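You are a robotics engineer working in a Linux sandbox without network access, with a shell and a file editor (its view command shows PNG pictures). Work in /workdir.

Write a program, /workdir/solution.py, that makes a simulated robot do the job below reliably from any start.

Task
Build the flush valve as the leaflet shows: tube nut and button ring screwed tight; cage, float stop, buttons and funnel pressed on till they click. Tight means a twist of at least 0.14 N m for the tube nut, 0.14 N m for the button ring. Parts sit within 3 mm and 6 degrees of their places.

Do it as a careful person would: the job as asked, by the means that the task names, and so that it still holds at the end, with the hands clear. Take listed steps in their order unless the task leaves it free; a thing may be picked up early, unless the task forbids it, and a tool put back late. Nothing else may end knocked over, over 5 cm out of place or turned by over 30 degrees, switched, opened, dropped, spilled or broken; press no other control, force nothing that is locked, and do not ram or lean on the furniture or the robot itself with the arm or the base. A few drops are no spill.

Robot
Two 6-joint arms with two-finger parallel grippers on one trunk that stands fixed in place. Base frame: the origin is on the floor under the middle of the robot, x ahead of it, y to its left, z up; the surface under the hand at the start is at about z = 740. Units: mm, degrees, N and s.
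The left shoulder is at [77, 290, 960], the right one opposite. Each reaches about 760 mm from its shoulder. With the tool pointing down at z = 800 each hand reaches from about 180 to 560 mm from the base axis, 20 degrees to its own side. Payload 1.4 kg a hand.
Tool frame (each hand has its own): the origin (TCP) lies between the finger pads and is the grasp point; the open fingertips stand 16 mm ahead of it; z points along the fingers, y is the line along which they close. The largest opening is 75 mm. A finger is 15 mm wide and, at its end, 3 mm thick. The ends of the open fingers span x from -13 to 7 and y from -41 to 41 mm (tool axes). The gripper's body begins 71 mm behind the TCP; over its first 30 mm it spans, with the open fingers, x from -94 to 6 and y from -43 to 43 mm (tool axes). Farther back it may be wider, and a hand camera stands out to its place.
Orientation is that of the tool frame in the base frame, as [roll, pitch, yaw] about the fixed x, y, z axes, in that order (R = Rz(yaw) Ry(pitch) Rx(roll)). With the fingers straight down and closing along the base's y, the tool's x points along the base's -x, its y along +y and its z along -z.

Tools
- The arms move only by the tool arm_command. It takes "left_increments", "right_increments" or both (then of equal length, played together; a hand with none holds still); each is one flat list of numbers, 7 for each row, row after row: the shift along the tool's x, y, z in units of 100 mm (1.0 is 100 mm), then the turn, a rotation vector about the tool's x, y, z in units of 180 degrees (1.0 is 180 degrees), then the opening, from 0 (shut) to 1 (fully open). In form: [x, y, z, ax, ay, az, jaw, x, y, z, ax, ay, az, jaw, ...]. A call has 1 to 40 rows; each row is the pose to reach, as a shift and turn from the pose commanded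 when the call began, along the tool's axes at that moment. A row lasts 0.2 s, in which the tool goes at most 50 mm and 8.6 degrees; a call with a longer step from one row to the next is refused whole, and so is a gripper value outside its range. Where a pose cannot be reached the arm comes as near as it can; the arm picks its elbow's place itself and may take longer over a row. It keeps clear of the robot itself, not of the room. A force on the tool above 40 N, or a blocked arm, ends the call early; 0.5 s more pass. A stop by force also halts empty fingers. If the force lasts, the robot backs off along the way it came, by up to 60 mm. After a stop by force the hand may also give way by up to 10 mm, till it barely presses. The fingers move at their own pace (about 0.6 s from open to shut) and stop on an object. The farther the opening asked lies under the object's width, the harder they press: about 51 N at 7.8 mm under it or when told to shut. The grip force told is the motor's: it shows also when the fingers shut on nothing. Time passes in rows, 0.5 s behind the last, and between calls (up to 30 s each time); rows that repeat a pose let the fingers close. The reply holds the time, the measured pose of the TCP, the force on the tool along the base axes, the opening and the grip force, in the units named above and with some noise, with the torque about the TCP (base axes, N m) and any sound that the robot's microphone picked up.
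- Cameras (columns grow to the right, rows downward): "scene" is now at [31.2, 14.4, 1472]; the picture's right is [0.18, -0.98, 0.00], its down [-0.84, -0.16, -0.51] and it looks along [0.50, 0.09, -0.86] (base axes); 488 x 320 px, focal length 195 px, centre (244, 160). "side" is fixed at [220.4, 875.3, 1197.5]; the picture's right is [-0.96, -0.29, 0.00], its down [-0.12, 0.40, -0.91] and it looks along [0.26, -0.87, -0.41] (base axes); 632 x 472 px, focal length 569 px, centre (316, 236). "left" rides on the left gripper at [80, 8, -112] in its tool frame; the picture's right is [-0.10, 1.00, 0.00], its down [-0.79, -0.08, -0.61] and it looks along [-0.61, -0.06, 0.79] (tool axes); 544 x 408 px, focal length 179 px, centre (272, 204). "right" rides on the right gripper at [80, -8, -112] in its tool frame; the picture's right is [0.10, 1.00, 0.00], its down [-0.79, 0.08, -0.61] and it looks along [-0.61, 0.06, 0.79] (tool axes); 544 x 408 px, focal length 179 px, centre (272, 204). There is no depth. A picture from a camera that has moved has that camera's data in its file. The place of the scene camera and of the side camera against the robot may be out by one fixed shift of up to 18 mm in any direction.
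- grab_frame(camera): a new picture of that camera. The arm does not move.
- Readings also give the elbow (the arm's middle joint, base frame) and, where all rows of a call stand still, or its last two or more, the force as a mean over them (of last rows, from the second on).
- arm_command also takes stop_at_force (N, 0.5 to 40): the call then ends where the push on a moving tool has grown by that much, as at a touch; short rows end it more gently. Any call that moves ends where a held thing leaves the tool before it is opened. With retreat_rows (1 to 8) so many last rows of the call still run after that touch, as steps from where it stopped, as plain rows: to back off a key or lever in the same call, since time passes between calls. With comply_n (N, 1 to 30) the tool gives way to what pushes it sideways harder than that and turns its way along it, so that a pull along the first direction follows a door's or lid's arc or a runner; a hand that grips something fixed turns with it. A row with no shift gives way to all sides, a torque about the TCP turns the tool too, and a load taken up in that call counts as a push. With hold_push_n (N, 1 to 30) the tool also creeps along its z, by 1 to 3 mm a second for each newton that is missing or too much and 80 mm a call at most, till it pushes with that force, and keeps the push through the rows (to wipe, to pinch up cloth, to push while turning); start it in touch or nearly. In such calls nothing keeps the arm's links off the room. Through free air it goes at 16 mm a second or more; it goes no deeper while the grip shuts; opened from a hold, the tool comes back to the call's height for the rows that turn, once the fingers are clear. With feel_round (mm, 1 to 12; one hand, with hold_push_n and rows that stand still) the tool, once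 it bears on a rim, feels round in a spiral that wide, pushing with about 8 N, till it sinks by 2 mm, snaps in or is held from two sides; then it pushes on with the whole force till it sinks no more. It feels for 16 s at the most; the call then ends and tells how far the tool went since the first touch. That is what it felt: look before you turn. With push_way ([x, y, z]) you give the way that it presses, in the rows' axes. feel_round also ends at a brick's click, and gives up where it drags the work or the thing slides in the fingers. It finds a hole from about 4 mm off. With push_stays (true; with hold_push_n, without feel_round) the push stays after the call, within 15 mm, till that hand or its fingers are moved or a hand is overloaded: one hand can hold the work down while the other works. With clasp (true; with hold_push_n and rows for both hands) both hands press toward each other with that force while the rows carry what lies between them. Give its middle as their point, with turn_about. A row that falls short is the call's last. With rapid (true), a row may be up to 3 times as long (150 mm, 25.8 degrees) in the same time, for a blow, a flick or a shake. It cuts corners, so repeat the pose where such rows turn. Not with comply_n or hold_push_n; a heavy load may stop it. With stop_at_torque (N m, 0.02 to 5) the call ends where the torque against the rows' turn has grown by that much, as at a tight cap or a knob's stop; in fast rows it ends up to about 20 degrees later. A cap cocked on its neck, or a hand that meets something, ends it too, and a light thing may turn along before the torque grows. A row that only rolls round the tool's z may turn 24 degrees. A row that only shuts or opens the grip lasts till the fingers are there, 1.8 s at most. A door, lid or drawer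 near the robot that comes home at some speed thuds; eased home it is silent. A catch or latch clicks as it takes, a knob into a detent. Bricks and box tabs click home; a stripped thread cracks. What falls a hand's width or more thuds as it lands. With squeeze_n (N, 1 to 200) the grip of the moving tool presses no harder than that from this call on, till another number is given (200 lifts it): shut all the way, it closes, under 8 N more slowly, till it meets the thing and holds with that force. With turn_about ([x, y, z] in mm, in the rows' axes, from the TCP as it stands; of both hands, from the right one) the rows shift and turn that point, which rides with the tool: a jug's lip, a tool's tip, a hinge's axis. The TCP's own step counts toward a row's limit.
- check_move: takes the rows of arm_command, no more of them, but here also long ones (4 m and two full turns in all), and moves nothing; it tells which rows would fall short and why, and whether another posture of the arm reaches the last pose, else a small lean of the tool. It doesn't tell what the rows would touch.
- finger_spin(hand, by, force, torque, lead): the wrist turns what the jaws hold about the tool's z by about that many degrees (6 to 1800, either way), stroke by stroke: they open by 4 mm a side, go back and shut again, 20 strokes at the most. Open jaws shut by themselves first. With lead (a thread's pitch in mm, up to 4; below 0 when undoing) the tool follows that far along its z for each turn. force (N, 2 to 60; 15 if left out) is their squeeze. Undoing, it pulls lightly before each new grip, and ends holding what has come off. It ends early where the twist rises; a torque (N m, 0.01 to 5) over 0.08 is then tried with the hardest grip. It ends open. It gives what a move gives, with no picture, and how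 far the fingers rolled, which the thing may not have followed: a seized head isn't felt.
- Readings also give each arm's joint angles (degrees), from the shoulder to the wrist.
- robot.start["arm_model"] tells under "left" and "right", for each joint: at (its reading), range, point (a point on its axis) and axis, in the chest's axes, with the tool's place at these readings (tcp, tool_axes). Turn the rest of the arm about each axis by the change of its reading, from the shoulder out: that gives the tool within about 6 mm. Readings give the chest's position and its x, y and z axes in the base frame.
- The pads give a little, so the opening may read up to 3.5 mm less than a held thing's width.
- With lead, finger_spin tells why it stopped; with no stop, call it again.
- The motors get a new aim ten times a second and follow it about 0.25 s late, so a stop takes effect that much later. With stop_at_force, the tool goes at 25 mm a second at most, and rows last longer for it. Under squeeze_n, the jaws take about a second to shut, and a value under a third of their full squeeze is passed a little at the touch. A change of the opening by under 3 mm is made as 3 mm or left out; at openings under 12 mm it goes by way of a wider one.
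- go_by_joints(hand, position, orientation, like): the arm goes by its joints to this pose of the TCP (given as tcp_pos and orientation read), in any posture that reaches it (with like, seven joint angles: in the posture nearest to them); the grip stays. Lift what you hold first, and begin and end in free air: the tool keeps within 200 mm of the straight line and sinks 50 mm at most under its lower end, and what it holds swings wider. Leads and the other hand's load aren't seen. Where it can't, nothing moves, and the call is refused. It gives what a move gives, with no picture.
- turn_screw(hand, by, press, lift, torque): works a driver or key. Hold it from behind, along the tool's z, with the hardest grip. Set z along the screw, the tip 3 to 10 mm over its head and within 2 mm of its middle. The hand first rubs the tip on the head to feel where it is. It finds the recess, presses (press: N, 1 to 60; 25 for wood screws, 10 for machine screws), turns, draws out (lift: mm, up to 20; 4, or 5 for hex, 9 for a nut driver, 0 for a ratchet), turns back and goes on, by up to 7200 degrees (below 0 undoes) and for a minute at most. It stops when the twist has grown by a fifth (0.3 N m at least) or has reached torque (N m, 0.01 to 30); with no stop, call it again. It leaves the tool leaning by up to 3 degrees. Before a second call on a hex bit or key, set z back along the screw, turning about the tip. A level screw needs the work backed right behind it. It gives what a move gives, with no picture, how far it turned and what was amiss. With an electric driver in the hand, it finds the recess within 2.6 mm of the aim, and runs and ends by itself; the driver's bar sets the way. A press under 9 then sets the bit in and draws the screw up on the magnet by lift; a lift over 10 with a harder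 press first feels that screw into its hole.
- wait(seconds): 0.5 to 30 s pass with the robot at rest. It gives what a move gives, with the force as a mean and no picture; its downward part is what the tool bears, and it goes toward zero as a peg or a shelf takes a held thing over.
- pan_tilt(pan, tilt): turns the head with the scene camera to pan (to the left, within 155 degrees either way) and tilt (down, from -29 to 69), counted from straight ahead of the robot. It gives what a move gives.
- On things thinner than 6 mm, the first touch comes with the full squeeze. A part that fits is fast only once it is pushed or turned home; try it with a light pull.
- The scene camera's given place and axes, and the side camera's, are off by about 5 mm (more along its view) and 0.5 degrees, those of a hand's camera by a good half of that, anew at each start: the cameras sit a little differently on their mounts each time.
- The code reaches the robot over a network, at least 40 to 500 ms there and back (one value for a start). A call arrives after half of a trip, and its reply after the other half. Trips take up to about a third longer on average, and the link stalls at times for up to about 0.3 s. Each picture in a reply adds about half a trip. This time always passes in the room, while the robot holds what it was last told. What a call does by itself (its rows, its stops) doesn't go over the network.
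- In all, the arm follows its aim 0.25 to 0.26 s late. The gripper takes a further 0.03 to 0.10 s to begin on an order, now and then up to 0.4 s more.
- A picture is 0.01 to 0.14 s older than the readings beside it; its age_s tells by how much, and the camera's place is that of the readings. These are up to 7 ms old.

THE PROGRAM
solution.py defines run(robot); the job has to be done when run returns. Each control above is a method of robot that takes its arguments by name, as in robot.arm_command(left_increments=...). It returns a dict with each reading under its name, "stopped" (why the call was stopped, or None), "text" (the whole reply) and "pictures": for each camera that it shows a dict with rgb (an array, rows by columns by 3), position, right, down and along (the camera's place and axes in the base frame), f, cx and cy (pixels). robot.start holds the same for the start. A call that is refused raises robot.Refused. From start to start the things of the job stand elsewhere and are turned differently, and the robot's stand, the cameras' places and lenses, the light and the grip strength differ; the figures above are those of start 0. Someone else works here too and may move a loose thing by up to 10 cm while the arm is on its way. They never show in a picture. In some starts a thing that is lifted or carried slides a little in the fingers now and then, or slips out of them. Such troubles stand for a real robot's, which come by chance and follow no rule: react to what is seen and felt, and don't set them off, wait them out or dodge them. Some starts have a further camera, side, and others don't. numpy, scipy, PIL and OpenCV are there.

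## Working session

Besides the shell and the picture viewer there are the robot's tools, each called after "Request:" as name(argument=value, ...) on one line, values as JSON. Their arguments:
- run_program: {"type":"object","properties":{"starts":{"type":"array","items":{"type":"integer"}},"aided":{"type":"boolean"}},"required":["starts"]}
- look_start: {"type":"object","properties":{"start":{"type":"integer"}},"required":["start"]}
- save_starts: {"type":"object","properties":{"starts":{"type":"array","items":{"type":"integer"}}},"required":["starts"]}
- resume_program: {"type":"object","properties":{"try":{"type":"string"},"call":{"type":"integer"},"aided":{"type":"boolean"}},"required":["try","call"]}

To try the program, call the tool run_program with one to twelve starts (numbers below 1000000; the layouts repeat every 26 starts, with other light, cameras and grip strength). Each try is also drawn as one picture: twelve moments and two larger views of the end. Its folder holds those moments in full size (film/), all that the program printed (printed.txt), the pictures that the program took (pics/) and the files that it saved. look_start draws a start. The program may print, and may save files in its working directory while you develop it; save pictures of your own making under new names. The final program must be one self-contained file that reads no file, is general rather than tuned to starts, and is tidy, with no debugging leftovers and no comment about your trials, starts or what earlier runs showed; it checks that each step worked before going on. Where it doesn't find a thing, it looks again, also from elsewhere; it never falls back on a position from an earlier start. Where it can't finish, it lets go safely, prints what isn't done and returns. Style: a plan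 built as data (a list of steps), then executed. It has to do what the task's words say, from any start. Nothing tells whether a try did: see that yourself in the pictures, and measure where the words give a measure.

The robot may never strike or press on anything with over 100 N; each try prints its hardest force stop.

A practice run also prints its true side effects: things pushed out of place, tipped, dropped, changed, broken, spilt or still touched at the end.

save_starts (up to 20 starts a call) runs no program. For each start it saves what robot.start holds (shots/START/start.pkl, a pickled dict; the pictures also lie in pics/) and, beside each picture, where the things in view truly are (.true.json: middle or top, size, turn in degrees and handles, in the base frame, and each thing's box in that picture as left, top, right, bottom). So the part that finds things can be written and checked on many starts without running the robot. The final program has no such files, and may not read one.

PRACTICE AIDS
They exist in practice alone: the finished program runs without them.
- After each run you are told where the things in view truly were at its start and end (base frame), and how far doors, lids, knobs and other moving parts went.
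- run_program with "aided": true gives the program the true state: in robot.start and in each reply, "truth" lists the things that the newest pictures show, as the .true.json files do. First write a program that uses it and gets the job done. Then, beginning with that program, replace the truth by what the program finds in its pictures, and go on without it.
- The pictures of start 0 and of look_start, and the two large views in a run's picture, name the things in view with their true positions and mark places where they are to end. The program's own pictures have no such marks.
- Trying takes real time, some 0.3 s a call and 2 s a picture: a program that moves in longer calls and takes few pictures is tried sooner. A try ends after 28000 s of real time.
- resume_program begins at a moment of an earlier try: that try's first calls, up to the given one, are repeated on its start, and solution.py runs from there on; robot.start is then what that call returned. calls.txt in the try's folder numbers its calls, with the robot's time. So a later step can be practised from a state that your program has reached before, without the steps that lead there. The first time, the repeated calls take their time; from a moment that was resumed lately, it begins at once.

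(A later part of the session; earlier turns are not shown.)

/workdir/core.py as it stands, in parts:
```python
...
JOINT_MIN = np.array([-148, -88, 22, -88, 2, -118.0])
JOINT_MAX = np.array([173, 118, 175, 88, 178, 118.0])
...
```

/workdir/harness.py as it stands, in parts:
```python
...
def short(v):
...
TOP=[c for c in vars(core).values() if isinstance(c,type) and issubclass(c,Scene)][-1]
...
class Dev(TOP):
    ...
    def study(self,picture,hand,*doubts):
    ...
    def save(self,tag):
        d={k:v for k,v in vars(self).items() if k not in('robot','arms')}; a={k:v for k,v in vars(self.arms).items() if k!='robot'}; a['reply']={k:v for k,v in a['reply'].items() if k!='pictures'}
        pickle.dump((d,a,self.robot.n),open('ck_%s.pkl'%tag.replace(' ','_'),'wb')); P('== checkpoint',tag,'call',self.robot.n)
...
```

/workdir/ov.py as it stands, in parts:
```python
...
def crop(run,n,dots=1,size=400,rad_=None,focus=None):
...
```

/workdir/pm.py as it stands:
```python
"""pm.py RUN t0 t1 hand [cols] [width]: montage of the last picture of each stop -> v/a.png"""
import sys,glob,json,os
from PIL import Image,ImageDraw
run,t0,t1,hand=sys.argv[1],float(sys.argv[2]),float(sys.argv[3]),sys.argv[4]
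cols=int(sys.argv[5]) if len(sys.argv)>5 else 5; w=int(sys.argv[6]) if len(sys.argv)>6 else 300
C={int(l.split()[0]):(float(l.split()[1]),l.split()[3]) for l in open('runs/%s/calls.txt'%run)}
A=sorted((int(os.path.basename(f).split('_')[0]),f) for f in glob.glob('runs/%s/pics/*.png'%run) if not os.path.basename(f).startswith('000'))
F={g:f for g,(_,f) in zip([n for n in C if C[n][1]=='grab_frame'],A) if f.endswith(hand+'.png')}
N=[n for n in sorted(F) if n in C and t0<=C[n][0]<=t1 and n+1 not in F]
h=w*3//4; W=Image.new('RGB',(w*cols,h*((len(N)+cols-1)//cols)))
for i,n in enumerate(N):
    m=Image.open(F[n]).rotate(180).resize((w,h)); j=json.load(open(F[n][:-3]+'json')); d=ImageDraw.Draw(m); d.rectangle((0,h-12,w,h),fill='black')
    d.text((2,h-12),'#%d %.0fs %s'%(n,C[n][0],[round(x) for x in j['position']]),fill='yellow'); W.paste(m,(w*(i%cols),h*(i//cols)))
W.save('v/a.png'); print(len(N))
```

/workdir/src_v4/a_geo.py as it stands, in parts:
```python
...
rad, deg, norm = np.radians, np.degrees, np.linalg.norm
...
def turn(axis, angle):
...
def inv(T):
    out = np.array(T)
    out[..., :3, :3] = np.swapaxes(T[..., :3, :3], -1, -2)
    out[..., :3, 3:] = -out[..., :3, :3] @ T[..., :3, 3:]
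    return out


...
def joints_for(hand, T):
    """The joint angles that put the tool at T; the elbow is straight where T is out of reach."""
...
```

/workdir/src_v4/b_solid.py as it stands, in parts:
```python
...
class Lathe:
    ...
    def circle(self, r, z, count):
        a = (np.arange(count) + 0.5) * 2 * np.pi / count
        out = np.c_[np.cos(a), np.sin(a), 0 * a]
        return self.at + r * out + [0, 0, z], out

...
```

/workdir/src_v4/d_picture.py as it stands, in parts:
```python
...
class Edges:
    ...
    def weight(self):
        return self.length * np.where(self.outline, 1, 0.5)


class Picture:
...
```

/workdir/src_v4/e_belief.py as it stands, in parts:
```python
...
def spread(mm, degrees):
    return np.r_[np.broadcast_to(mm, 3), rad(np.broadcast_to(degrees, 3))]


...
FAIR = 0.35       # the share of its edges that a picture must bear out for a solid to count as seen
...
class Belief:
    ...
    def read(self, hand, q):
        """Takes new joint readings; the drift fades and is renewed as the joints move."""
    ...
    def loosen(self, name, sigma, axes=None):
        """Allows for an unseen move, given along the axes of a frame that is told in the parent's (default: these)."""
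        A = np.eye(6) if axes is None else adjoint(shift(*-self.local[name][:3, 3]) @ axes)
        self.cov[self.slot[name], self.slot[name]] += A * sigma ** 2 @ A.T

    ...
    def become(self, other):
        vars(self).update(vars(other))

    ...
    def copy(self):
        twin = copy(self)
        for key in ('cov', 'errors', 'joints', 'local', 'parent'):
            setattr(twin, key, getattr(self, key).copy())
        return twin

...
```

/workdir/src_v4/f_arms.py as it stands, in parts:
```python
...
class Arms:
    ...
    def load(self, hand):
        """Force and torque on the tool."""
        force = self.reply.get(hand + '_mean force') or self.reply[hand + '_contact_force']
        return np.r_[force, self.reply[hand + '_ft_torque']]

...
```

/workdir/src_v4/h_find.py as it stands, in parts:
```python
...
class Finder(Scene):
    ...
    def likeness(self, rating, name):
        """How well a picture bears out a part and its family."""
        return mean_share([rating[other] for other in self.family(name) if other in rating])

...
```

```bash
cd /workdir; md5sum solution.py sol_v4.py core.py; awk '/^class Belief/,/^def edge_evidence|^def consistent/' core.py | grep -n "def \|\"\"\"" | head -60; grep -n "def read" -A22 core.py | head -50; grep -n "def shoot" -A22 core.py; grep -n "def frame(self, camera\|def frame(self, hand\|def frame" -A10 core.py | tail -16; grep -n "def reach" -A14 core.py; grep -n "    def busy" -A5 core.py; grep -n "    def lose" -A16 core.py
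```

```text
bd032d445fb890aa711f2a8de4c660e7  solution.py
bd032d445fb890aa711f2a8de4c660e7  sol_v4.py
bd032d445fb890aa711f2a8de4c660e7  core.py
2:    """An iterated Kalman filter over both arms' errors and a tree of poses: cameras, parts and their parents."""
4:    def __init__(self, names):
15:    def __contains__(self, name):
18:    def read(self, hand, q):
19:        """Takes new joint readings; the drift fades and is renewed as the joints move."""
30:    def base(self, hand):
33:    def bend(self, hand, q):
37:    def tool(self, hand, q):
38:        """Where the tool truly is at these readings."""
41:    def reach(self, hand, T):
42:        """The readings at which the tool truly is at T."""
46:    def frame(self, name):
47:        """A pose in the base frame, and how its small moves in its own axes hang on the state."""
63:    def __getitem__(self, name):
68:    def relative(self, seen_from, name):
69:        """The pose of name in the frame of an earlier frame() result, with its Jacobian."""
73:    def put(self, name, parent, local, sigma, axes=None):
74:        """Starts afresh with a pose in the parent's frame."""
79:    def loosen(self, name, sigma, axes=None):
80:        """Allows for an unseen move, given along the axes of a frame that is told in the parent's (default: these)."""
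84:    def unsettle(self, hand):
85:        """Allows for an arm's being further off than usual, as when a joint has fallen through its play."""
89:    def attach(self, name, parent):
90:        """Hangs a pose on another parent without changing what is known."""
97:    def pin(self, name, misfit, sigma):
98:        """Takes in that misfit(pose in the parent's frame) is zero within sigma."""
105:    def become(self, other):
108:    def forget(self, name):
112:    def copy(self):
118:    def updated(self, H, z):
119:        """The belief after measurements z = H dx + unit noise, and the step dx to it."""
130:def edge_evidence(picture, M, give, edges, targets, weight, scale):
799:    def read(self, hand, q):
800-        """Takes new joint readings; the drift fades and is renewed as the joints move."""
801-        moved = abs(q - self.joints.get(hand, q))
802-        self.joints[hand] = q
803-        keep = np.exp(-(moved.sum() / 300 + 0.15 * np.tanh(moved.max() / 2) ** 2))
804-        rows = np.arange(len(self.cov))[self.slot[hand]][DRIFT]
805-        self.errors[hand] = np.array(self.errors[hand])
806-        self.errors[hand][DRIFT] *= keep
807-        self.cov[rows] *= keep
808-        self.cov[:, rows] *= keep
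809-        self.cov[rows, rows] += (1 - keep ** 2) * ARM_SPREAD[DRIFT] ** 2
810-
811-    def base(self, hand):
812-        return shift(*shoulder(hand)) @ exp(self.errors[hand][BASE]) @ shift(*-shoulder(hand))
813-
814-    def bend(self, hand, q):
815-        e = self.errors[hand]
816-        return e[OFFSET] + e[DRIFT] + e[GIVE] * weight_levers(*joint_screws(hand, q))
817-
818-    def tool(self, hand, q):
819-        """Where the tool truly is at these readings."""
820-        return self.base(hand) @ links(hand, q + self.bend(hand, q))[-1]
821-
--
1054:    def read_pose(self, hand):
1055-        R = Rotation.from_euler('xyz', self.reply[hand + '_orientation'], degrees=True)
1056-        return pose(R.as_matrix(), self.reply[hand + '_tcp_pos'])
1057-
1058-    def joints(self, hand):
1059-        return self.belief.joints[hand]
1060-
1061-    def opening(self, hand):
1062-        return self.reply[hand + '_opening']
1063-
1064-    def squeeze(self, hand):
1065-        return self.reply[hand + '_gripper_force']
1066-
1067-    def load(self, hand):
1068-        """Force and torque on the tool."""
1069-        force = self.reply.get(hand + '_mean force') or self.reply[hand + '_contact_force']
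1070-        return np.r_[force, self.reply[hand + '_ft_torque']]
1071-
1072-    def take(self, reply):
1073-        self.reply = reply
1074-        self.heard += ''.join(line for line in reply['text'].splitlines() if line.startswith('heard'))
1075-        for hand in SIDE:
1076-            self.belief.read(hand, joints_for(hand, self.read_pose(hand)))
1400:    def shoot(self, hand):
1401-        """A picture taken with the arm at rest; the camera's stated place tells where the arm has crept to."""
1402-        for _ in range(4):
1403-            picture, before = self.frame(hand), self.belief[hand]
1404-            self.belief.read(hand, joints_for(hand, picture.stated @ inv(self.mounts[hand])))
1405-            if norm((self.belief[hand] - before)[:3, 3]) < 0.7:
1406-                break
1407-        return picture
1408-
1409-    def look(self, hand, *doubts):
1410-        """Takes a picture and fits the belief to it; returns how well it bears out each part in view."""
1411-        return self.study(self.shoot(hand), hand, *doubts)
1412-
1413-    def study(self, picture, hand, *doubts):
1414-        """For doubts, each a part and a spread, it also tries whether these parts have moved by so much."""
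1415-        solids = {name: (SHAPES[name], COLOUR[name]) for name in self.parts()}
1416-        solids.update(MARKS if 'cover' in solids else {})
1417-        own, other = gripper(hand, round(self.arms.opening(hand)))[:2], self.other_arm(hand)
1418-        other = other[:3] + other[-len(ARM_LINKS):]
1419-
1420-        @lru_cache(maxsize=1)
1421-        def placed(belief):
1422-            return ({name: (SHAPES[name], belief[name]) for name in self.parts()},
834-            J[:, self.slot[name]] = np.c_[turns, turns, turns * weight_levers(points, axes, T),
835-                                          adjoint(inv(T) @ shift(*shoulder(name))) @ own_axes(self.base(name))]
836-            return self.base(name) @ T, J
837-        if name is None:
--
1397:    def frame(self, camera):
1398-        return Picture(self.robot.grab_frame(camera=camera)['pictures'][camera])
1399-
1400-    def shoot(self, hand):
1401-        """A picture taken with the arm at rest; the camera's stated place tells where the arm has crept to."""
1402-        for _ in range(4):
1403-            picture, before = self.frame(hand), self.belief[hand]
1404-            self.belief.read(hand, joints_for(hand, picture.stated @ inv(self.mounts[hand])))
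1405-            if norm((self.belief[hand] - before)[:3, 3]) < 0.7:
1406-                break
1407-        return picture
822:    def reach(self, hand, T):
823-        """The readings at which the tool truly is at T."""
824-        q = joints_for(hand, inv(self.base(hand)) @ T)
825-        return q - self.bend(hand, q - self.errors[hand][OFFSET])
826-
827-    def frame(self, name):
828-        """A pose in the base frame, and how its small moves in its own axes hang on the state."""
829-        if name in SIDE:
830-            q = self.joints[name]
831-            points, axes, T = joint_screws(name, q + self.bend(name, q))
832-            turns = adjoint(inv(T)) @ rad(np.c_[np.cross(points, axes), axes].T)
833-            J = np.zeros((6, len(self.cov)))
834-            J[:, self.slot[name]] = np.c_[turns, turns, turns * weight_levers(points, axes, T),
835-                                          adjoint(inv(T) @ shift(*shoulder(name))) @ own_axes(self.base(name))]
836-            return self.base(name) @ T, J
1345:    def busy(self, hand):
1346-        return hand in self.held
1347-
1348-    def parked(self, hand):
1349-        return norm((self.belief[hand] - PARK[hand])[:3, 3]) < 50
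1350-
1632:    def lose(self, name):
1633-        """Stops trusting where a part is; the search for it begins there."""
1634-        self.covered = norm(SPOTS[:, :2] - self.belief[name][:2, 3], axis=1) / 100
1635-        self.trust[name] = 0.0
1636-
1637-    def dropped(self, name):
1638-        self.lose(name)
1639-        self.belief.forget(name)
1640-        self.unproven |= {name} & set(KNOBS)
1641-
1642-    def inside_table(self, points):
1643-        """How far inside the table's edges each point (x, y) is."""
1644-        return (TABLE_HALF - abs((points - self.table[:2, 3]) @ self.table[:2, :2])).min(-1)
1645-
1646-    def settle(self, name):
1647-        """Takes in that a part rests on the table."""
1648-        belief = self.belief
```

```bash
cd /workdir; cat > t67.py <<'E'
"""replay 054_start168's nut looks with the belief of 055_start168"""
from harness import *
import glob,json
from PIL import Image
run='054_start168'
C={int(l.split()[0]):(float(l.split()[1]),l.split()[3]) for l in open('runs/%s/calls.txt'%run)}
A=sorted((int(os.path.basename(f).split('_')[0]),f) for f in glob.glob('runs/%s/pics/*.png'%run) if not os.path.basename(f).startswith('000'))
F=dict(zip([n for n in C if C[n][1]=='grab_frame'],[f for _,f in A]))
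def pic(n):
    j=json.load(open(F[n][:-3]+'json')); j['rgb']=np.array(Image.open(F[n]).convert('RGB'))
    if 'f' not in j: print(j.keys())
    return Picture(j),'left' if F[n].endswith('left.png') else 'right'
d,a,n=pickle.load(open('runs/055_start168/ck_tube.pkl','rb'))
class FA:
    def __init__(s,B): s.B=B; s.o={'left':28,'right':54}
    def opening(s,h): return s.o[h]
    def joints(s,h): return s.B.joints[h]
S=TOP.__new__(TOP); vars(S).update(d)
o=pickle.load(open('runs/055_start168/ov/0213.pkl','rb')); S.belief=B=o['before']; S.arms=FA(B)
def shoot(n):
    p,h=pic(n); B.read(h,joints_for(h,p.stated@inv(S.mounts[h]))); return p,h
def show(n,R): print(n,' '.join('%s:%d(w%.0f)'%(k,100*q,e.weight.sum()) for k,(e,q) in R.items()),'| like %.2f'%S.likeness(R,'nut'),short(B['foot']),'tube tilt',deg(B['tube'][:2,2]).round(1))
if __name__=='__main__':
    B.loosen('foot',spread([15,15,.1],[.1,.1,8])); B.loosen('tube',spread(.03,[2,2,0]))
    for n in (191,197,200,200):
        p,h=shoot(n); show(n,S.study(p,h))
    S.arms.o['left']=15
    for n in (205,207,208):
        p,h=shoot(n); b=B.copy(); R=S.study(p,h,('foot',spread([4,4,.1],[.1,.1,6]))); show(n,R)
        if n==207:
            im=cv2.resize(p.rgb.astype(np.uint8),None,fx=3,fy=3,interpolation=cv2.INTER_CUBIC)
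            for k,(e,q) in R.items():
                for u in e.pixels: cv2.circle(im,tuple(int(x) for x in 3*u+1.5),2,(255,0,0) if q<FAIR else (0,255,0),-1)
            Image.fromarray(im).rotate(180).crop((400,150,1400,950)).save('v/a.png')
E
time python3 t67.py
```

```text
Traceback (most recent call last):
  File "/workdir/t67.py", line 13, in <module>
    d,a,n=pickle.load(open('runs/055_start168/ck_tube.pkl','rb'))
          ~~~~~~~~~~~^^^^^^^^^^^^^^^^^^^^^^^^^^^^^^^^^^^^^^^^^^^^
AttributeError: Can't get attribute 'Refused' on <module '__main__' from '/workdir/t67.py'>

real	0m0.497s
user	0m0.337s
sys	0m0.055s
```

```bash
cd /workdir; sed -i 's/^run=.054_start168.$/class Refused(Exception): pass\nrun="054_start168"/' t67.py; time python3 t67.py
```

```text
191 foot:82(w207) tube:92(w115) nut:64(w294) cover:72(w567) button ring:96(w579) funnel:71(w119) blue stem:82(w37) green stem:62(w31) | like 0.76 T(296,-45,740;yaw -90 tilt 0) tube tilt [0.7 0.9]
197 foot:71(w925) tube:57(w249) nut:61(w124) cage:71(w215) cover:72(w604) button ring:93(w222) blue stem:83(w41) green stem:84(w33) | like 0.68 T(296,-46,740;yaw -90 tilt 0) tube tilt [0.5 1.4]
200 foot:69(w1225) tube:55(w116) nut:78(w183) cage:48(w232) cover:73(w654) button ring:74(w393) blue stem:90(w58) green stem:87(w50) | like 0.69 T(296,-46,740;yaw -90 tilt 0) tube tilt [0.5 1.4]
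200 foot:69(w1223) tube:56(w116) nut:80(w183) cage:48(w232) cover:74(w654) button ring:75(w392) blue stem:91(w58) green stem:87(w50) | like 0.70 T(296,-46,740;yaw -90 tilt 0) tube tilt [0.4 1.3]
205 foot:83(w349) tube:32(w341) nut:36(w54) cage:66(w177) cover:77(w519) funnel:28(w346) green stem:75(w33) | like 0.57 T(296,-46,740;yaw -90 tilt 0) tube tilt [0.4 1.3]
207 foot:79(w396) tube:32(w556) nut:36(w71) cover:72(w686) funnel:35(w284) blue stem:80(w45) green stem:81(w41) | like 0.51 T(296,-46,740;yaw -90 tilt 0) tube tilt [0.4 1.3]
208 foot:77(w415) tube:22(w555) nut:32(w71) cover:75(w685) funnel:45(w280) blue stem:84(w45) green stem:84(w41) | like 0.45 T(296,-45,740;yaw -90 tilt 0) tube tilt [0.3 1.3]
real	0m2.686s
user	0m2.619s
sys	0m0.060s
```

View /workdir/v/a.png

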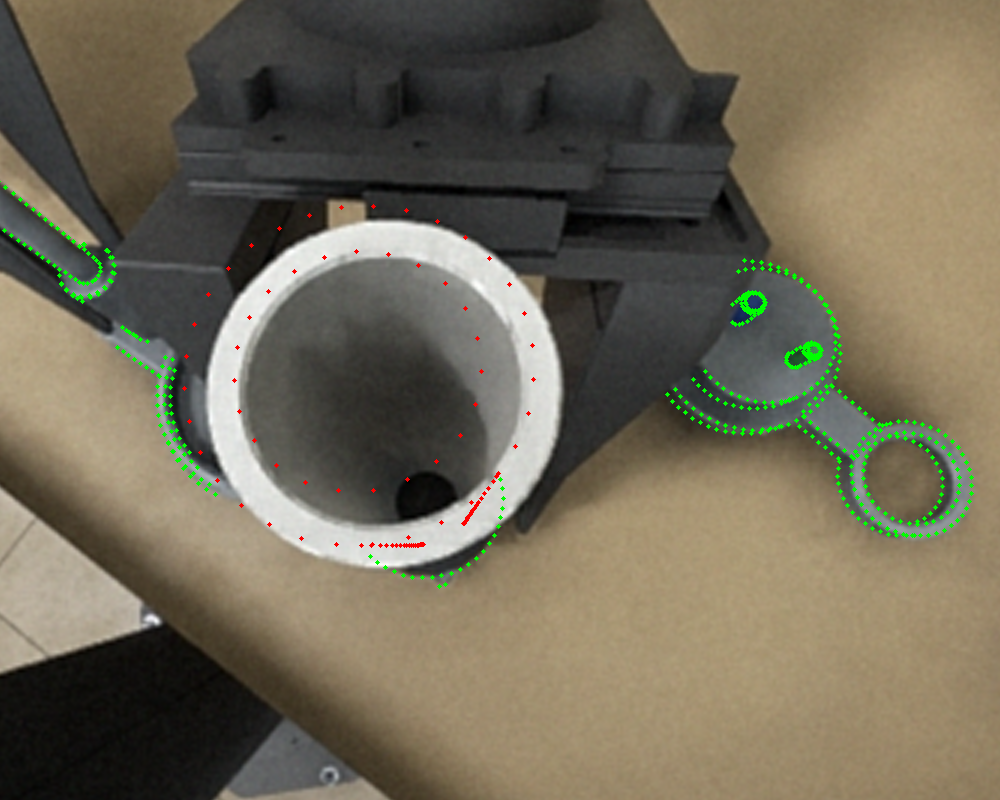

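```bash
cd /workdir; cat > t68.py <<'E'
from t67 import *
B.loosen('foot',spread([15,15,.1],[.1,.1,8]))
for pre,post in (((191,197,200),(205,207,208)),((219,223,226),(231,233,235)),((247,252,255),(259,261,262))):
    B.loosen('tube',spread(.03,[2,2,0])); B.loosen('foot',spread([2,2,.1],[.1,.1,2])); S.arms.o['left']=28
    for n in pre:
        if n in F: p,h=shoot(n); R=S.study(p,h)
    show(n,R); S.arms.o['left']=15; keep=B.copy()
    for mode in ('plain','sway'):
        B.become(keep.copy())
        if mode=='sway': B.loosen('tube',spread(.03,[2,2,0]))
        for n in post:
            if n in F: p,h=shoot(n); R=S.study(p,h,('foot',spread([4,4,.1],[.1,.1,6]))); R={k:v for k,v in R.items() if k in('foot','tube','nut')}; print('  ',mode,end=' '); show(n,R)
E
python3 t68.py; python3 pm.py 054_start168 880 1130 left 8 200
```

```text
23
Traceback (most recent call last):
  File "/workdir/t68.py", line 1, in <module>
    from t67 import *
  File "/workdir/t67.py", line 14, in <module>
    d,a,n=pickle.load(open('runs/055_start168/ck_tube.pkl','rb'))
          ~~~~~~~~~~~^^^^^^^^^^^^^^^^^^^^^^^^^^^^^^^^^^^^^^^^^^^^
AttributeError: Can't get attribute 'Refused' on <module '__main__' from '/workdir/t68.py'>
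```

View /workdir/v/a.png

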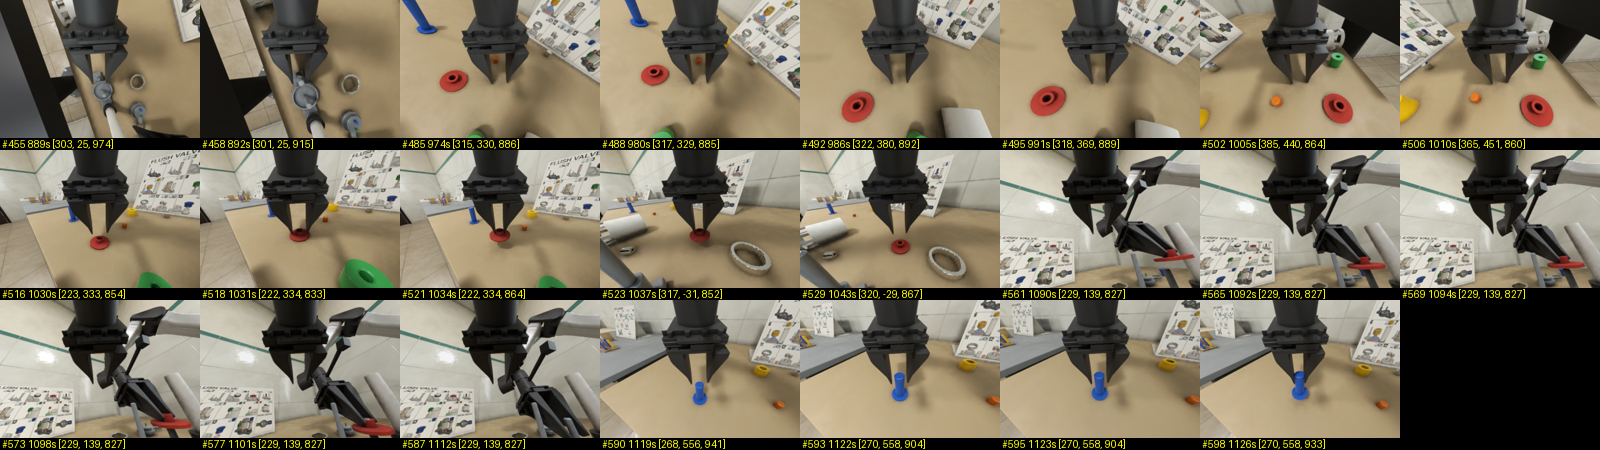

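```bash
cd /workdir; sed -i '1i class Refused(Exception): pass' t68.py; python3 t68.py; cat > t69.py <<'E'
class Refused(Exception): pass
from t67 import *
print(JOINT_MIN,JOINT_MAX)
for n in sorted(F):
    if 455<=n<=521 and F[n].endswith('left.png'):
        p,h=pic(n); T=p.stated@inv(S.mounts[h]); print(n,C[n][0],short(T),joints_for(h,T).round())
E
python3 t69.py; sed -n 459,520p runs/054_start168/calls.txt | awk '{printf "%s %s %s; ",$1,$2,substr($4,1,4)}'; echo; sed -n 1076,1175p core.py; grep -n "    def travel" -A32 core.py
```

```text
200 foot:69(w1224) tube:54(w116) nut:78(w183) cage:48(w232) cover:73(w654) button ring:74(w393) blue stem:90(w58) green stem:87(w50) | like 0.70 T(296,-46,740;yaw -90 tilt 0) tube tilt [0.5 1.3]
   plain 205 foot:72(w362) tube:38(w338) nut:0(w53) | like 0.52 T(296,-46,740;yaw -90 tilt 0) tube tilt [0.4 1. ]
   plain 207 foot:65(w462) tube:49(w544) nut:16(w55) | like 0.55 T(296,-46,740;yaw -90 tilt 0) tube tilt [0.3 0.9]
   plain 208 foot:66(w461) tube:52(w549) nut:15(w52) | like 0.57 T(296,-45,740;yaw -90 tilt 0) tube tilt [0.2 0.9]
   sway 205 foot:77(w382) tube:83(w344) nut:0(w53) | like 0.75 T(296,-45,740;yaw -90 tilt 0) tube tilt [ 0.3 -0. ]
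   sway 207 foot:80(w446) tube:71(w564) nut:61(w35) | like 0.75 T(296,-45,740;yaw -90 tilt 0) tube tilt [ 0.2 -0. ]
   sway 208 foot:81(w429) tube:72(w564) nut:65(w36) | like 0.76 T(296,-41,740;yaw -89 tilt 0) tube tilt [ 0.1 -0. ]
226 foot:65(w1155) tube:87(w124) nut:73(w174) cage:55(w139) cover:74(w713) button ring:76(w384) blue stem:87(w53) green stem:83(w44) | like 0.69 T(297,-43,740;yaw -89 tilt 0) tube tilt [-0.1  0.5]
   plain 231 foot:78(w378) tube:81(w347) nut:76(w30) | like 0.80 T(297,-43,740;yaw -89 tilt 0) tube tilt [-0.1  0.2]
   plain 235 foot:84(w433) tube:76(w558) | like 0.80 T(297,-43,740;yaw -89 tilt 0) tube tilt [-0.1  0.2]
   sway 231 foot:78(w384) tube:77(w348) nut:80(w27) | like 0.78 T(297,-43,740;yaw -89 tilt 0) tube tilt [-0.1  0. ]
   sway 235 foot:84(w432) tube:76(w559) | like 0.80 T(297,-43,740;yaw -89 tilt 0) tube tilt [-0.2  0.1]
255 foot:64(w1157) tube:97(w134) nut:77(w168) cage:49(w128) cover:75(w723) button ring:58(w380) blue stem:85(w53) green stem:82(w43) | like 0.69 T(297,-44,740;yaw -89 tilt 0) tube tilt [-0.4  0.2]
   plain 259 foot:75(w349) tube:84(w352) nut:100(w38) | like 0.81 T(297,-44,740;yaw -89 tilt 0) tube tilt [-0.2  0. ]
   plain 261 foot:79(w402) tube:76(w600) | like 0.78 T(297,-44,740;yaw -89 tilt 0) tube tilt [-0.2  0. ]
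   plain 262 foot:80(w401) tube:67(w601) | like 0.72 T(297,-44,740;yaw -89 tilt 0) tube tilt [-0.2  0. ]
   sway 259 foot:79(w357) tube:86(w352) nut:100(w38) | like 0.84 T(297,-44,740;yaw -89 tilt 0) tube tilt [-0.  -0.1]
   sway 261 foot:79(w406) tube:77(w599) | like 0.78 T(297,-44,740;yaw -89 tilt 0) tube tilt [-0.1 -0. ]
   sway 262 foot:80(w401) tube:68(w600) | like 0.73 T(297,-44,740;yaw -89 tilt 0) tube tilt [-0.1 -0. ]
[-148.  -88.   22.  -88.    2. -118.] [173. 118. 175.  88. 178. 118.]
455 889.1 T(297,19,837;yaw -101 tilt 141) [ 28.  26. 124.  24.  52. 107.]
457 891.6 T(296,19,778;yaw -101 tilt 141) [ 28.  37. 126.  11.  51. 107.]
458 891.7 T(295,18,779;yaw -101 tilt 141) [ 28.  37. 126.  11.  51. 107.]
485 974.3 T(372,349,762;yaw -136 tilt 164) [-19.  42. 105.  41.  76.  25.]
488 979.7 T(371,353,762;yaw -127 tilt 163) [-22.  40. 109.  37.  74.  31.]
492 985.9 T(374,356,768;yaw -168 tilt 159) [-16.  51.  89.  58.  78.  -4.]
495 991.2 T(378,355,766;yaw -158 tilt 159) [-18.  48.  93.  53.  74.   4.]
501 1004.5 T(370,360,753;yaw 90 tilt 176) [ -3.  32. 120.  31.  90. -93.]
502 1004.6 T(370,360,753;yaw 90 tilt 176) [ -3.  32. 120.  32.  90. -93.]
505 1009.6 T(364,365,753;yaw 97 tilt 177) [ -6.  30. 123.  28.  87. -89.]
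506 1009.7 T(364,365,753;yaw 97 tilt 177) [ -6.  30. 123.  28.  87. -89.]
516 1029.6 T(305,411,776;yaw -136 tilt 160) [-21.  14. 142.   7. 101.  22.]
518 1031.2 T(303,411,755;yaw -136 tilt 160) [-21.  18. 144.   1. 101.  22.]
521 1033.8 T(304,412,786;yaw -136 tilt 160) [-21.  11. 142.  10. 101.  21.]
459 893.4 arm_; 460 894.2 arm_; 461 897.7 arm_; 462 899.3 arm_; 463 899.4 grab; 464 901.0 arm_; 465 901.0 grab; 466 903.5 grab; 467 907.6 arm_; 468 908.8 arm_; 469 909.8 arm_; 470 911.2 arm_; 471 912.8 arm_; 472 915.2 arm_; 473 920.4 arm_; 474 920.5 grab; 475 929.6 arm_; 476 929.7 grab; 477 938.6 arm_; 478 938.7 grab; 479 948.4 arm_; 480 948.5 grab; 481 960.1 arm_; 482 960.2 grab; 483 969.4 arm_; 484 974.2 arm_; 485 974.3 grab; 486 977.2 arm_; 487 979.6 arm_; 488 979.7 grab; 489 982.5 arm_; 490 983.3 arm_; 491 985.8 arm_; 492 985.9 grab; 493 988.8 arm_; 494 991.1 arm_; 495 991.2 grab; 496 992.8 arm_; 497 995.4 arm_; 498 998.8 arm_; 499 1000.9 arm_; 500 1004.5 arm_; 501 1004.5 grab; 502 1004.6 grab; 503 1007.4 arm_; 504 1009.6 arm_; 505 1009.6 grab; 506 1009.7 grab; 507 1011.2 arm_; 508 1014.9 arm_; 509 1017.2 arm_; 510 1020.1 arm_; 511 1021.1 arm_; 512 1023.7 arm_; 513 1025.9 arm_; 514 1028.3 arm_; 515 1029.5 arm_; 516 1029.6 grab; 517 1031.1 arm_; 518 1031.2 grab; 519 1032.3 arm_; 520 1033.7 arm_; 
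            self.belief.read(hand, joints_for(hand, self.read_pose(hand)))

    def send(self, hand, joints, hold=1, **options):
        """Commands a list of joint angles, row by row; tells whether the arm was let run to the end."""
        poses = [self.aim[hand]]
        for T in links(hand, within_range(np.array(joints)))[-1]:
            x = log(inv(poses[-1]) @ T)
            count = int(max(norm(x[:3]) / 48, deg(norm(x[3:])) / 8.3)) + 1
            poses += list(between(poses[-1], T, np.arange(1, count + 1) / count))
        return self.play(hand, poses[1:] + poses[-1:] * hold, **options)

    def play(self, hand, poses, may_stop=False, **options):
        for first in range(0, len(poses), 40):
            rows = [np.r_[log(inv(self.aim[hand]) @ T) / np.repeat([100, np.pi], 3), self.jaw[hand] / FULL_OPENING]
                    for T in poses[first:first + 40]]
            self.take(self.robot.arm_command(**{hand + '_increments': np.ravel(rows).tolist()}, **options))
            self.aim[hand] = poses[first + len(rows) - 1]
            if self.reply['stopped']:
                self.start_afresh(hand)
                if not may_stop:
                    raise Trouble(self.reply['stopped'])
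                return False
            if 'as far as the arm can' in self.reply['text']:
                self.astray.add(hand)
                return False
        return True

    def start_afresh(self, hand):
        """Takes the pose that is read for the one that is commanded."""
        self.aim[hand], self.loaded[hand], self.trust[hand] = self.read_pose(hand), False, 1.0
        self.bias[hand], self.sense[hand] = np.zeros((2, 6))
        self.astray.discard(hand)

    def commanded(self, hand):
        return joints_for(hand, self.aim[hand])

    def lead(self, hand, q):
        """The commands that take the joints through the readings q against their friction."""
        if hand in self.astray and not self.loaded[hand]:
            self.start_afresh(hand)
        sense, now, rows = np.zeros(6), self.joints(hand), []
        if not self.loaded[hand]:
            shown = (self.commanded(hand) - now - FRICTION * self.sense[hand]).clip(-5, 5)
            self.bias[hand] += self.trust[hand] * (shown - self.bias[hand])
        self.trust[hand] = 0.4 + 0.6 * np.tanh(abs(q[-1] - now).max() / 6)
        for goal in q:
            sense, now = sense + (np.sign(goal - now) - sense) * (1 - np.exp(-abs(goal - now) / (0.6 * FRICTION))), goal
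            rows.append(goal + self.bias[hand] + FRICTION * sense)
        self.sense[hand] = sense
        return np.array(rows)

    def sweep(self, hand, stations):
        """Moves by the joints through free air."""
        if hand in self.astray:
            self.start_afresh(hand)
        self.sense[hand] = np.tanh(stations[-1] - ([self.joints(hand)] + stations)[-2])
        stations = [self.commanded(hand), *stations[:-1], stations[-1] + FRICTION * self.sense[hand]]
        rows = [a + (b - a) * at / 40 for a, b in zip(stations, stations[1:])
                for at in ease(links(hand, np.linspace(a, b, 41))[-1], 42, 7.5)]
        self.loaded[hand], self.trust[hand] = False, 1.0
        if not self.send(hand, rows, may_stop=True):
            raise NoWay(self.reply['stopped'] or 'the %s hand falls short on its way' % hand)

    def pushing(self, hand, q, point, force):
        """The commands with which a point of the tool pushes down with a force, where at q it would just touch."""
        points, axes, T = joint_screws(hand, q)
        return q - force * COMPLIANCE * np.cross(axes, carry(T, point)[..., None, :] - points)[..., 2] / 1000

    def follow(self, hand, path, mm=12.0, degrees=7.0, hold=1, touch=False, **options):
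        """Takes the true tool along a dense list of poses.

        touch tells that the move may end against something, so that the next one begins by taking the load off.
        """
        at, q = ease(path, mm, degrees), self.belief.reach(hand, path)
        rows = self.lead(hand, np.stack([np.interp(at, np.arange(len(path)), column) for column in q.T], 1))
        self.loaded[hand] = touch
        return self.send(hand, rows, hold, **options)

    def line(self, hand, T, **options):
        """Takes the true tool straight to T."""
        return self.follow(hand, between(self.belief[hand], T, np.linspace(0, 1, 9)), **options)

    def bear(self, hand, q, point, forces, hold=2, **options):
        """Pushes down with these forces in turn."""
        self.loaded[hand] = True
        return self.send(hand, self.pushing(hand, q, point, np.reshape(forces, (-1, 1))), hold, **options)

    def grip(self, hand, opening, squeeze=200):
        self.jaw[hand] = float(np.clip(opening, 0, FULL_OPENING))
        if not self.play(hand, [self.aim[hand]], may_stop=True, squeeze_n=squeeze):
            self.play(hand, [self.aim[hand]], may_stop=True)

    def steady_load(self, hand, count):
        """The mean of so many readings of force and torque."""
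        loads = [self.load(hand)]
        for _ in range(count - 1):
            self.take(self.robot.wait(seconds=0.5))
            loads.append(self.load(hand))
        return np.mean(loads, axis=0)

1324:    def travel(self, hand, T, opening=None, alone=False):
1325-        """Takes the hand to T through free air; unless it goes alone, the other hand gets out of its way if need be."""
1326-        arms, belief = self.arms, self.belief
1327-        first = self.above(hand, belief[hand])
1328-        if first[2, 3] > belief[hand][2, 3] + 1:
1329-            arms.line(hand, first, mm=25, hold=0)
1330-        if opening:
1331-            if clearance(MITTEN, belief[hand][None], self.standing())[0] < 0:
1332-                self.park(hand)
1333-            arms.grip(hand, opening)
1334-        last = self.above(hand, T)
1335-        way = self.route(hand, belief.reach(hand, last))
1336-        if way is None and not (alone or self.busy(OTHER[hand]) or self.parked(OTHER[hand])):
1337-            self.travel(OTHER[hand], PARK[OTHER[hand]], alone=True)
1338-            way = self.route(hand, belief.reach(hand, last))
1339-        if way is None:
1340-            raise NoWay('no free way for the %s hand' % hand)
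1341-        arms.sweep(hand, way)
1342-        if last[2, 3] > T[2, 3] + 1:
1343-            arms.line(hand, T, mm=20)
1344-
1345-    def busy(self, hand):
1346-        return hand in self.held
1347-
1348-    def parked(self, hand):
1349-        return norm((self.belief[hand] - PARK[hand])[:3, 3]) < 50
1350-
1351-    def park(self, hand):
1352-        if not self.parked(hand) and not self.busy(hand):
1353-            self.travel(hand, PARK[hand])
1354-
1355-    def make_way(self, hand, poses, opening=None):
1356-        """Parks the other hand if it is near where this one is going to work."""
```

```bash
cd /workdir; python3 pm.py 054_start168 895 975 right 4 400; cat > t69.py <<'E'
class Refused(Exception): pass
from t67 import *
for n in sorted(F):
    if 425<=n<=490:
        p,h=pic(n); T=p.stated@inv(S.mounts[h]); print(n,h,C[n][0],short(T),joints_for(h,T).round())
E
python3 t69.py; sed -n 425,484p runs/054_start168/calls.txt | awk '{printf "%s %s %s; ",$1,$2,substr($4,1,4)}'; echo; ls runs/054_start168/film; grep -n "    def let_go" -A22 core.py; grep -n "    def above" -A16 core.py;  grep -n "    def search" -A40 core.py
```

```text
7
427 left 832.8 T(297,20,838;yaw -101 tilt 141) [ 28.  26. 124.  25.  51. 107.]
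428 left 832.9 T(297,20,838;yaw -101 tilt 141) [ 28.  26. 124.  25.  51. 107.]
430 left 835.2 T(295,19,778;yaw -101 tilt 141) [ 28.  37. 125.  12.  51. 107.]
431 left 835.3 T(295,19,778;yaw -101 tilt 141) [ 28.  37. 125.  12.  51. 107.]
436 right 844.2 T(288,-97,814;yaw -152 tilt 151) [38. 53. 77. 78. 85.  8.]
438 right 845.9 T(287,-95,786;yaw -152 tilt 151) [38. 57. 78. 74. 85.  9.]
439 right 848.3 T(287,-95,786;yaw -152 tilt 151) [38. 57. 78. 74. 85.  9.]
447 right 877.8 T(144,153,961;yaw -137 tilt 165) [79. 39. 55. 71. 96. 35.]
448 right 877.9 T(143,152,960;yaw -137 tilt 165) [79. 40. 55. 71. 96. 35.]
449 right 878.0 T(143,152,959;yaw -137 tilt 165) [79. 40. 55. 71. 96. 35.]
451 right 881.8 T(348,-213,787;yaw 164 tilt 177) [ 13.  27. 119.  32.  90.  29.]
455 left 889.1 T(297,19,837;yaw -101 tilt 141) [ 28.  26. 124.  24.  52. 107.]
457 left 891.6 T(296,19,778;yaw -101 tilt 141) [ 28.  37. 126.  11.  51. 107.]
458 left 891.7 T(295,18,779;yaw -101 tilt 141) [ 28.  37. 126.  11.  51. 107.]
463 right 899.4 T(289,-95,814;yaw -152 tilt 151) [38. 54. 77. 78. 85.  9.]
465 right 901.0 T(288,-95,786;yaw -151 tilt 151) [38. 57. 78. 74. 86.  9.]
466 right 903.5 T(288,-95,786;yaw -151 tilt 151) [38. 57. 78. 74. 86.  9.]
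474 right 920.5 T(196,-253,945;yaw 136 tilt 179) [  6. -21. 130.  73.  90.  49.]
476 right 929.7 T(255,-267,939;yaw 151 tilt 179) [  3.  -6. 120.  67.  90.  32.]
478 right 938.7 T(255,-267,940;yaw 151 tilt 179) [  3.  -7. 120.  67.  90.  32.]
480 right 948.5 T(196,-253,945;yaw 136 tilt 179) [  5. -22. 130.  73.  90.  49.]
482 right 960.2 T(514,-213,945;yaw 76 tilt 168) [  1.  41.  60.  79.  78. 105.]
485 left 974.3 T(372,349,762;yaw -136 tilt 164) [-19.  42. 105.  41.  76.  25.]
488 left 979.7 T(371,353,762;yaw -127 tilt 163) [-22.  40. 109.  37.  74.  31.]
425 831.4 arm_; 426 832.7 arm_; 427 832.8 grab; 428 832.9 grab; 429 835.1 arm_; 430 835.2 grab; 431 835.3 grab; 432 837.0 arm_; 433 837.8 arm_; 434 842.6 arm_; 435 844.2 arm_; 436 844.2 grab; 437 845.9 arm_; 438 845.9 grab; 439 848.3 grab; 440 852.3 arm_; 441 853.4 arm_; 442 854.4 arm_; 443 855.8 arm_; 444 860.4 arm_; 445 865.2 arm_; 446 877.8 arm_; 447 877.8 grab; 448 877.9 grab; 449 878.0 grab; 450 881.8 arm_; 451 881.8 grab; 452 884.1 arm_; 453 887.7 arm_; 454 889.1 arm_; 455 889.1 grab; 456 891.5 arm_; 457 891.6 grab; 458 891.7 grab; 459 893.4 arm_; 460 894.2 arm_; 461 897.7 arm_; 462 899.3 arm_; 463 899.4 grab; 464 901.0 arm_; 465 901.0 grab; 466 903.5 grab; 467 907.6 arm_; 468 908.8 arm_; 469 909.8 arm_; 470 911.2 arm_; 471 912.8 arm_; 472 915.2 arm_; 473 920.4 arm_; 474 920.5 grab; 475 929.6 arm_; 476 929.7 grab; 477 938.6 arm_; 478 938.7 grab; 479 948.4 arm_; 480 948.5 grab; 481 960.1 arm_; 482 960.2 grab; 483 969.4 arm_; 484 974.2 arm_; 
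00_0s.png
01_73s.png
02_126s.png
03_209s.png
04_301s.png
05_502s.png
06_697s.png
07_1011s.png
08_1183s.png
09_1460s.png
10_1711s.png
11_2041s.png
2127:    def let_go(self, hand, rise=35):
2128-        arms = self.arms
2129-        arms.line(hand, self.belief[hand], hold=2)
2130-        arms.grip(hand, self.held.pop(hand)[1].opening(4))
2131-        arms.line(hand, lifted(self.belief[hand], rise), mm=20)
2132-
2133-    def put_down(self, hand, T):
2134-        arms, belief, name = self.arms, self.belief, self.held[hand][0]
2135-        T = T @ self.spin_for(hand, T)
2136-        self.carry_to(hand, shift(z=25) @ T)
2137-        self.check_held(hand)
2138-        arms.line(hand, self.tool_for(name, shift(z=6) @ T), mm=16)
2139-        arms.line(hand, self.tool_for(name, shift(z=-2.5) @ T), mm=4, touch=True)
2140-        belief.attach(name, None)
2141-        belief.loosen(name, spread([1, 1, 2], 2))
2142-        self.settle(name)
2143-        self.let_go(hand)
2144-        self.confirm(hand, name)
2145-
2146-    def put_aside(self, hand):
2147-        """Puts the held part down wherever that is easiest."""
2148-        for batch in self.stages(self.held[hand][0]):
2149-            rated = [(self.best_turn(hand, T)[0], T) for T in batch]
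1314:    def above(self, hand, T):
1315-        """The lowest pose straight over T at which the hand has room to swing, open and shut, or else the roomiest."""
1316-        poses = shift(z=np.arange(0, 200, 15)) @ T
1317-        q = self.belief.reach(hand, poses)
1318-        gaps = self.room(hand, q, self.standing(), arm=self.other_arm(hand))
1319-        passable = np.logical_and.accumulate((joint_margin(q) > 2) & (gaps > min(gaps[0] - 1.5, gaps[0] / 2)))
1320-        if not self.busy(hand):
1321-            gaps = np.minimum(gaps, clearance(MITTEN, poses, self.standing()) + 8)
1322-        return poses[np.where(passable, gaps.clip(None, 14), -np.inf).argmax()]
1323-
1324-    def travel(self, hand, T, opening=None, alone=False):
1325-        """Takes the hand to T through free air; unless it goes alone, the other hand gets out of its way if need be."""
1326-        arms, belief = self.arms, self.belief
1327-        first = self.above(hand, belief[hand])
1328-        if first[2, 3] > belief[hand][2, 3] + 1:
1329-            arms.line(hand, first, mm=25, hold=0)
1330-        if opening:
1810:    def search(self, *needed):
1811-        """Looks at the parts in doubt from new sides, and over the table for the missing, till all are known."""
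1812-        belief, visits = self.belief, dict.fromkeys(SHAPES, 0)
1813-        if self.trust['foot'] < SURE and not self.loose('foot'):
1814-            self.relocate()
1815-        for _ in range(40):
1816-            unsure = self.unsure()
1817-            wanted = [name for name in unsure if name in needed or visits[name] < 8 or name == 'foot']
1818-            if not wanted:
1819-                break
1820-            self.furnish(unsure)
1821-            name = min(wanted, key=lambda name: visits[name] + 2.5 * (name not in belief))
1822-            visits[name] += 1
1823-            if name in belief and (visits[name] == 1 or self.trust[name] > 0 and visits[name] % 4):
1824-                hand = self.overlook(carry(belief[name], SHAPES[name].middle), SHAPES[name].radius, unsure)
1825-            else:
1826-                spot = SPOTS[(self.covered + 99 * (self.inside_table(SPOTS[:, :2]) < 0)).argmin()]
1827-                self.covered += 0.7 * (norm(SPOTS - spot, axis=1) < 80)
1828-                hand = self.overlook(spot, 50, unsure)
1829-            if hand:
1830-                self.discover(self.shoot(hand), hand, unsure, [name for name in needed if visits[name] > 4])
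1831-            if visits[name] > 5 and self.trust[name] > SURE / 2:
1832-                self.trust[name] = SURE
1833-        self.album, self.leads = [], []
1834-        self.furnish()
1835-        missing = [name for name in ('foot', *needed) if self.trust[name] < SURE / 4 and name in self.unsure()]
1836-        if missing:
1837-            raise Trouble('cannot find the ' + ' and the '.join(missing))
1838-
1839-    def hollowness(self, name, top):
1840-        """How much one end of a knob looks like the one with the bore, or None if it can't be seen."""
1841-        profile, belief = SHAPES[name].pieces[0].profile, self.belief
1842-        bore, (radius, height) = profile[1, 0], profile.max(0)
1843-        outward = belief[name][:3, 2] * (1 if top else -1)
1844-        hand = self.approach(carry(belief[name], [0, 0, height * top]),
1845-                             lambda way: 3 * (way @ outward).clip(None, 0.85), (130, 160, 200), [name])
1846-        if hand and self.sees(hand, name):
1847-            picture, M = self.shoot(hand), inv(belief[hand + ' camera']) @ belief[name]
1848-            if unit(-M[:3, 3]) @ M[:3, 2] * (1 if top else -1) > 0.4:
1849-                a = np.linspace(0, 2 * np.pi, 24, endpoint=False)
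1850-                inner, outer = (picture.sample(picture.rgb, picture.project(carry(
```

View /workdir/v/a.png

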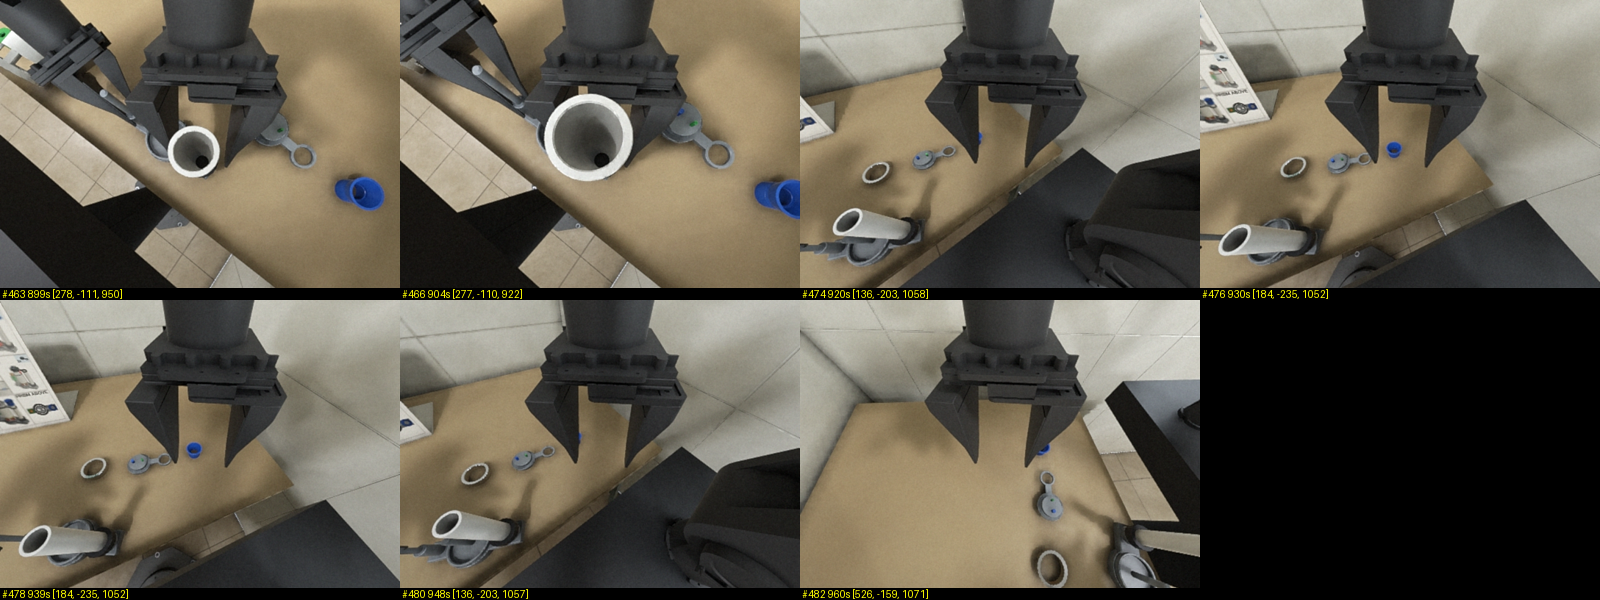

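```bash
cd /workdir; cat > t70.py <<'E'
class Refused(Exception): pass
from t67 import *
B.loosen('foot',spread([15,15,.1],[.1,.1,8])); B.loosen('tube',spread(.03,[2,2,0]))
for n in (219,223,226,231): p,h=shoot(n); S.study(p,h)
good=B.copy(); now=[0]
S.shoot=lambda hand: shoot(now[0])[0]
def sees(n):
    now[0]=n; S.arms.o['left']=28 if F[n].endswith('left.png') else 15
    return S.sees('left' if F[n].endswith('left.png') else 'right','nut')
for lean in ((2,0),(-2,0),(0,2),(0,-2),(3,2),(-3,2),(0,4),(0,-4),(4,0),(-4,0)):
    line='%8s'%(lean,)
    for sway in (0,2):
        B.become(good.copy()); B.local['tube']=B.local['tube']@turn('x',lean[0])@turn('y',lean[1])
        r=[sees(n) for n in (247,252,255)]
        if sway: B.loosen('tube',spread(.03,[sway,sway,0]))
        r+=[sees(n) for n in (259,261,262)]
        line+='  sway %d: %s lean %s nut %s'%(sway,''.join('Y' if x else '-' for x in r),deg(B['tube'][:2,2]).round(1),(B['nut']-good['nut'])[:2,3].round(1))
    print(line)
E
time python3 t70.py
```

```text
  (2, 0)  sway 0: YYYYYY lean [-1.9 -0.5] nut [-0.1  0.4]  sway 2: YYYYYY lean [ 1.  -0.2] nut [0.6 0.5]
 (-2, 0)  sway 0: YYYYYY lean [1.8 0.9] nut [ 0.3 -0. ]  sway 2: YYYYYY lean [-0.2  0.2] nut [-0.2 -0. ]
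  (0, 2)  sway 0: YYYYYY lean [ 0.3 -1.5] nut [ 0.  -0.2]  sway 2: YYYYYY lean [-0.3  0.2] nut [0.  0.5]
 (0, -2)  sway 0: YYYYYY lean [-0.7  2.1] nut [-0.1  0.3]  sway 2: YYYYYY lean [ 0.4 -1. ] nut [ 0.2 -0.1]
  (3, 2)  sway 0: YYYY-- lean [-2.1 -2.8] nut [-0.   0.1]  sway 2: YYYYYY lean [-2.1 -2.8] nut [-0.   0.1]
 (-3, 2)  sway 0: YYYY-- lean [ 3.4 -0.7] nut [ 0.6 -0.3]  sway 2: YYYYYY lean [-0.7  0. ] nut [-0.5 -0.1]
  (0, 4)  sway 0: YYYYY- lean [ 1.5 -3.4] nut [ 0.4 -0.4]  sway 2: YYYYYY lean [-1.1  1.4] nut [-0.3  0.8]
 (0, -4)  sway 0: YYY--- lean [-1.4  4. ] nut [-0.2  0.8]  sway 2: YYYYYY lean [-1.4  4. ] nut [-0.2  0.8]
  (4, 0)  sway 0: YYYYY- lean [-3.8 -1.3] nut [-0.3  0.3]  sway 2: YYYYYY lean [1.7 0.1] nut [1.  0.6]
 (-4, 0)  sway 0: YYYY-- lean [3.7 1.5] nut [0.7 0.2]  sway 2: YYYYYY lean [-1.5 -0.3] nut [-0.7 -0.3]
real	1m15.598s
user	1m15.218s
sys	0m0.268s
```

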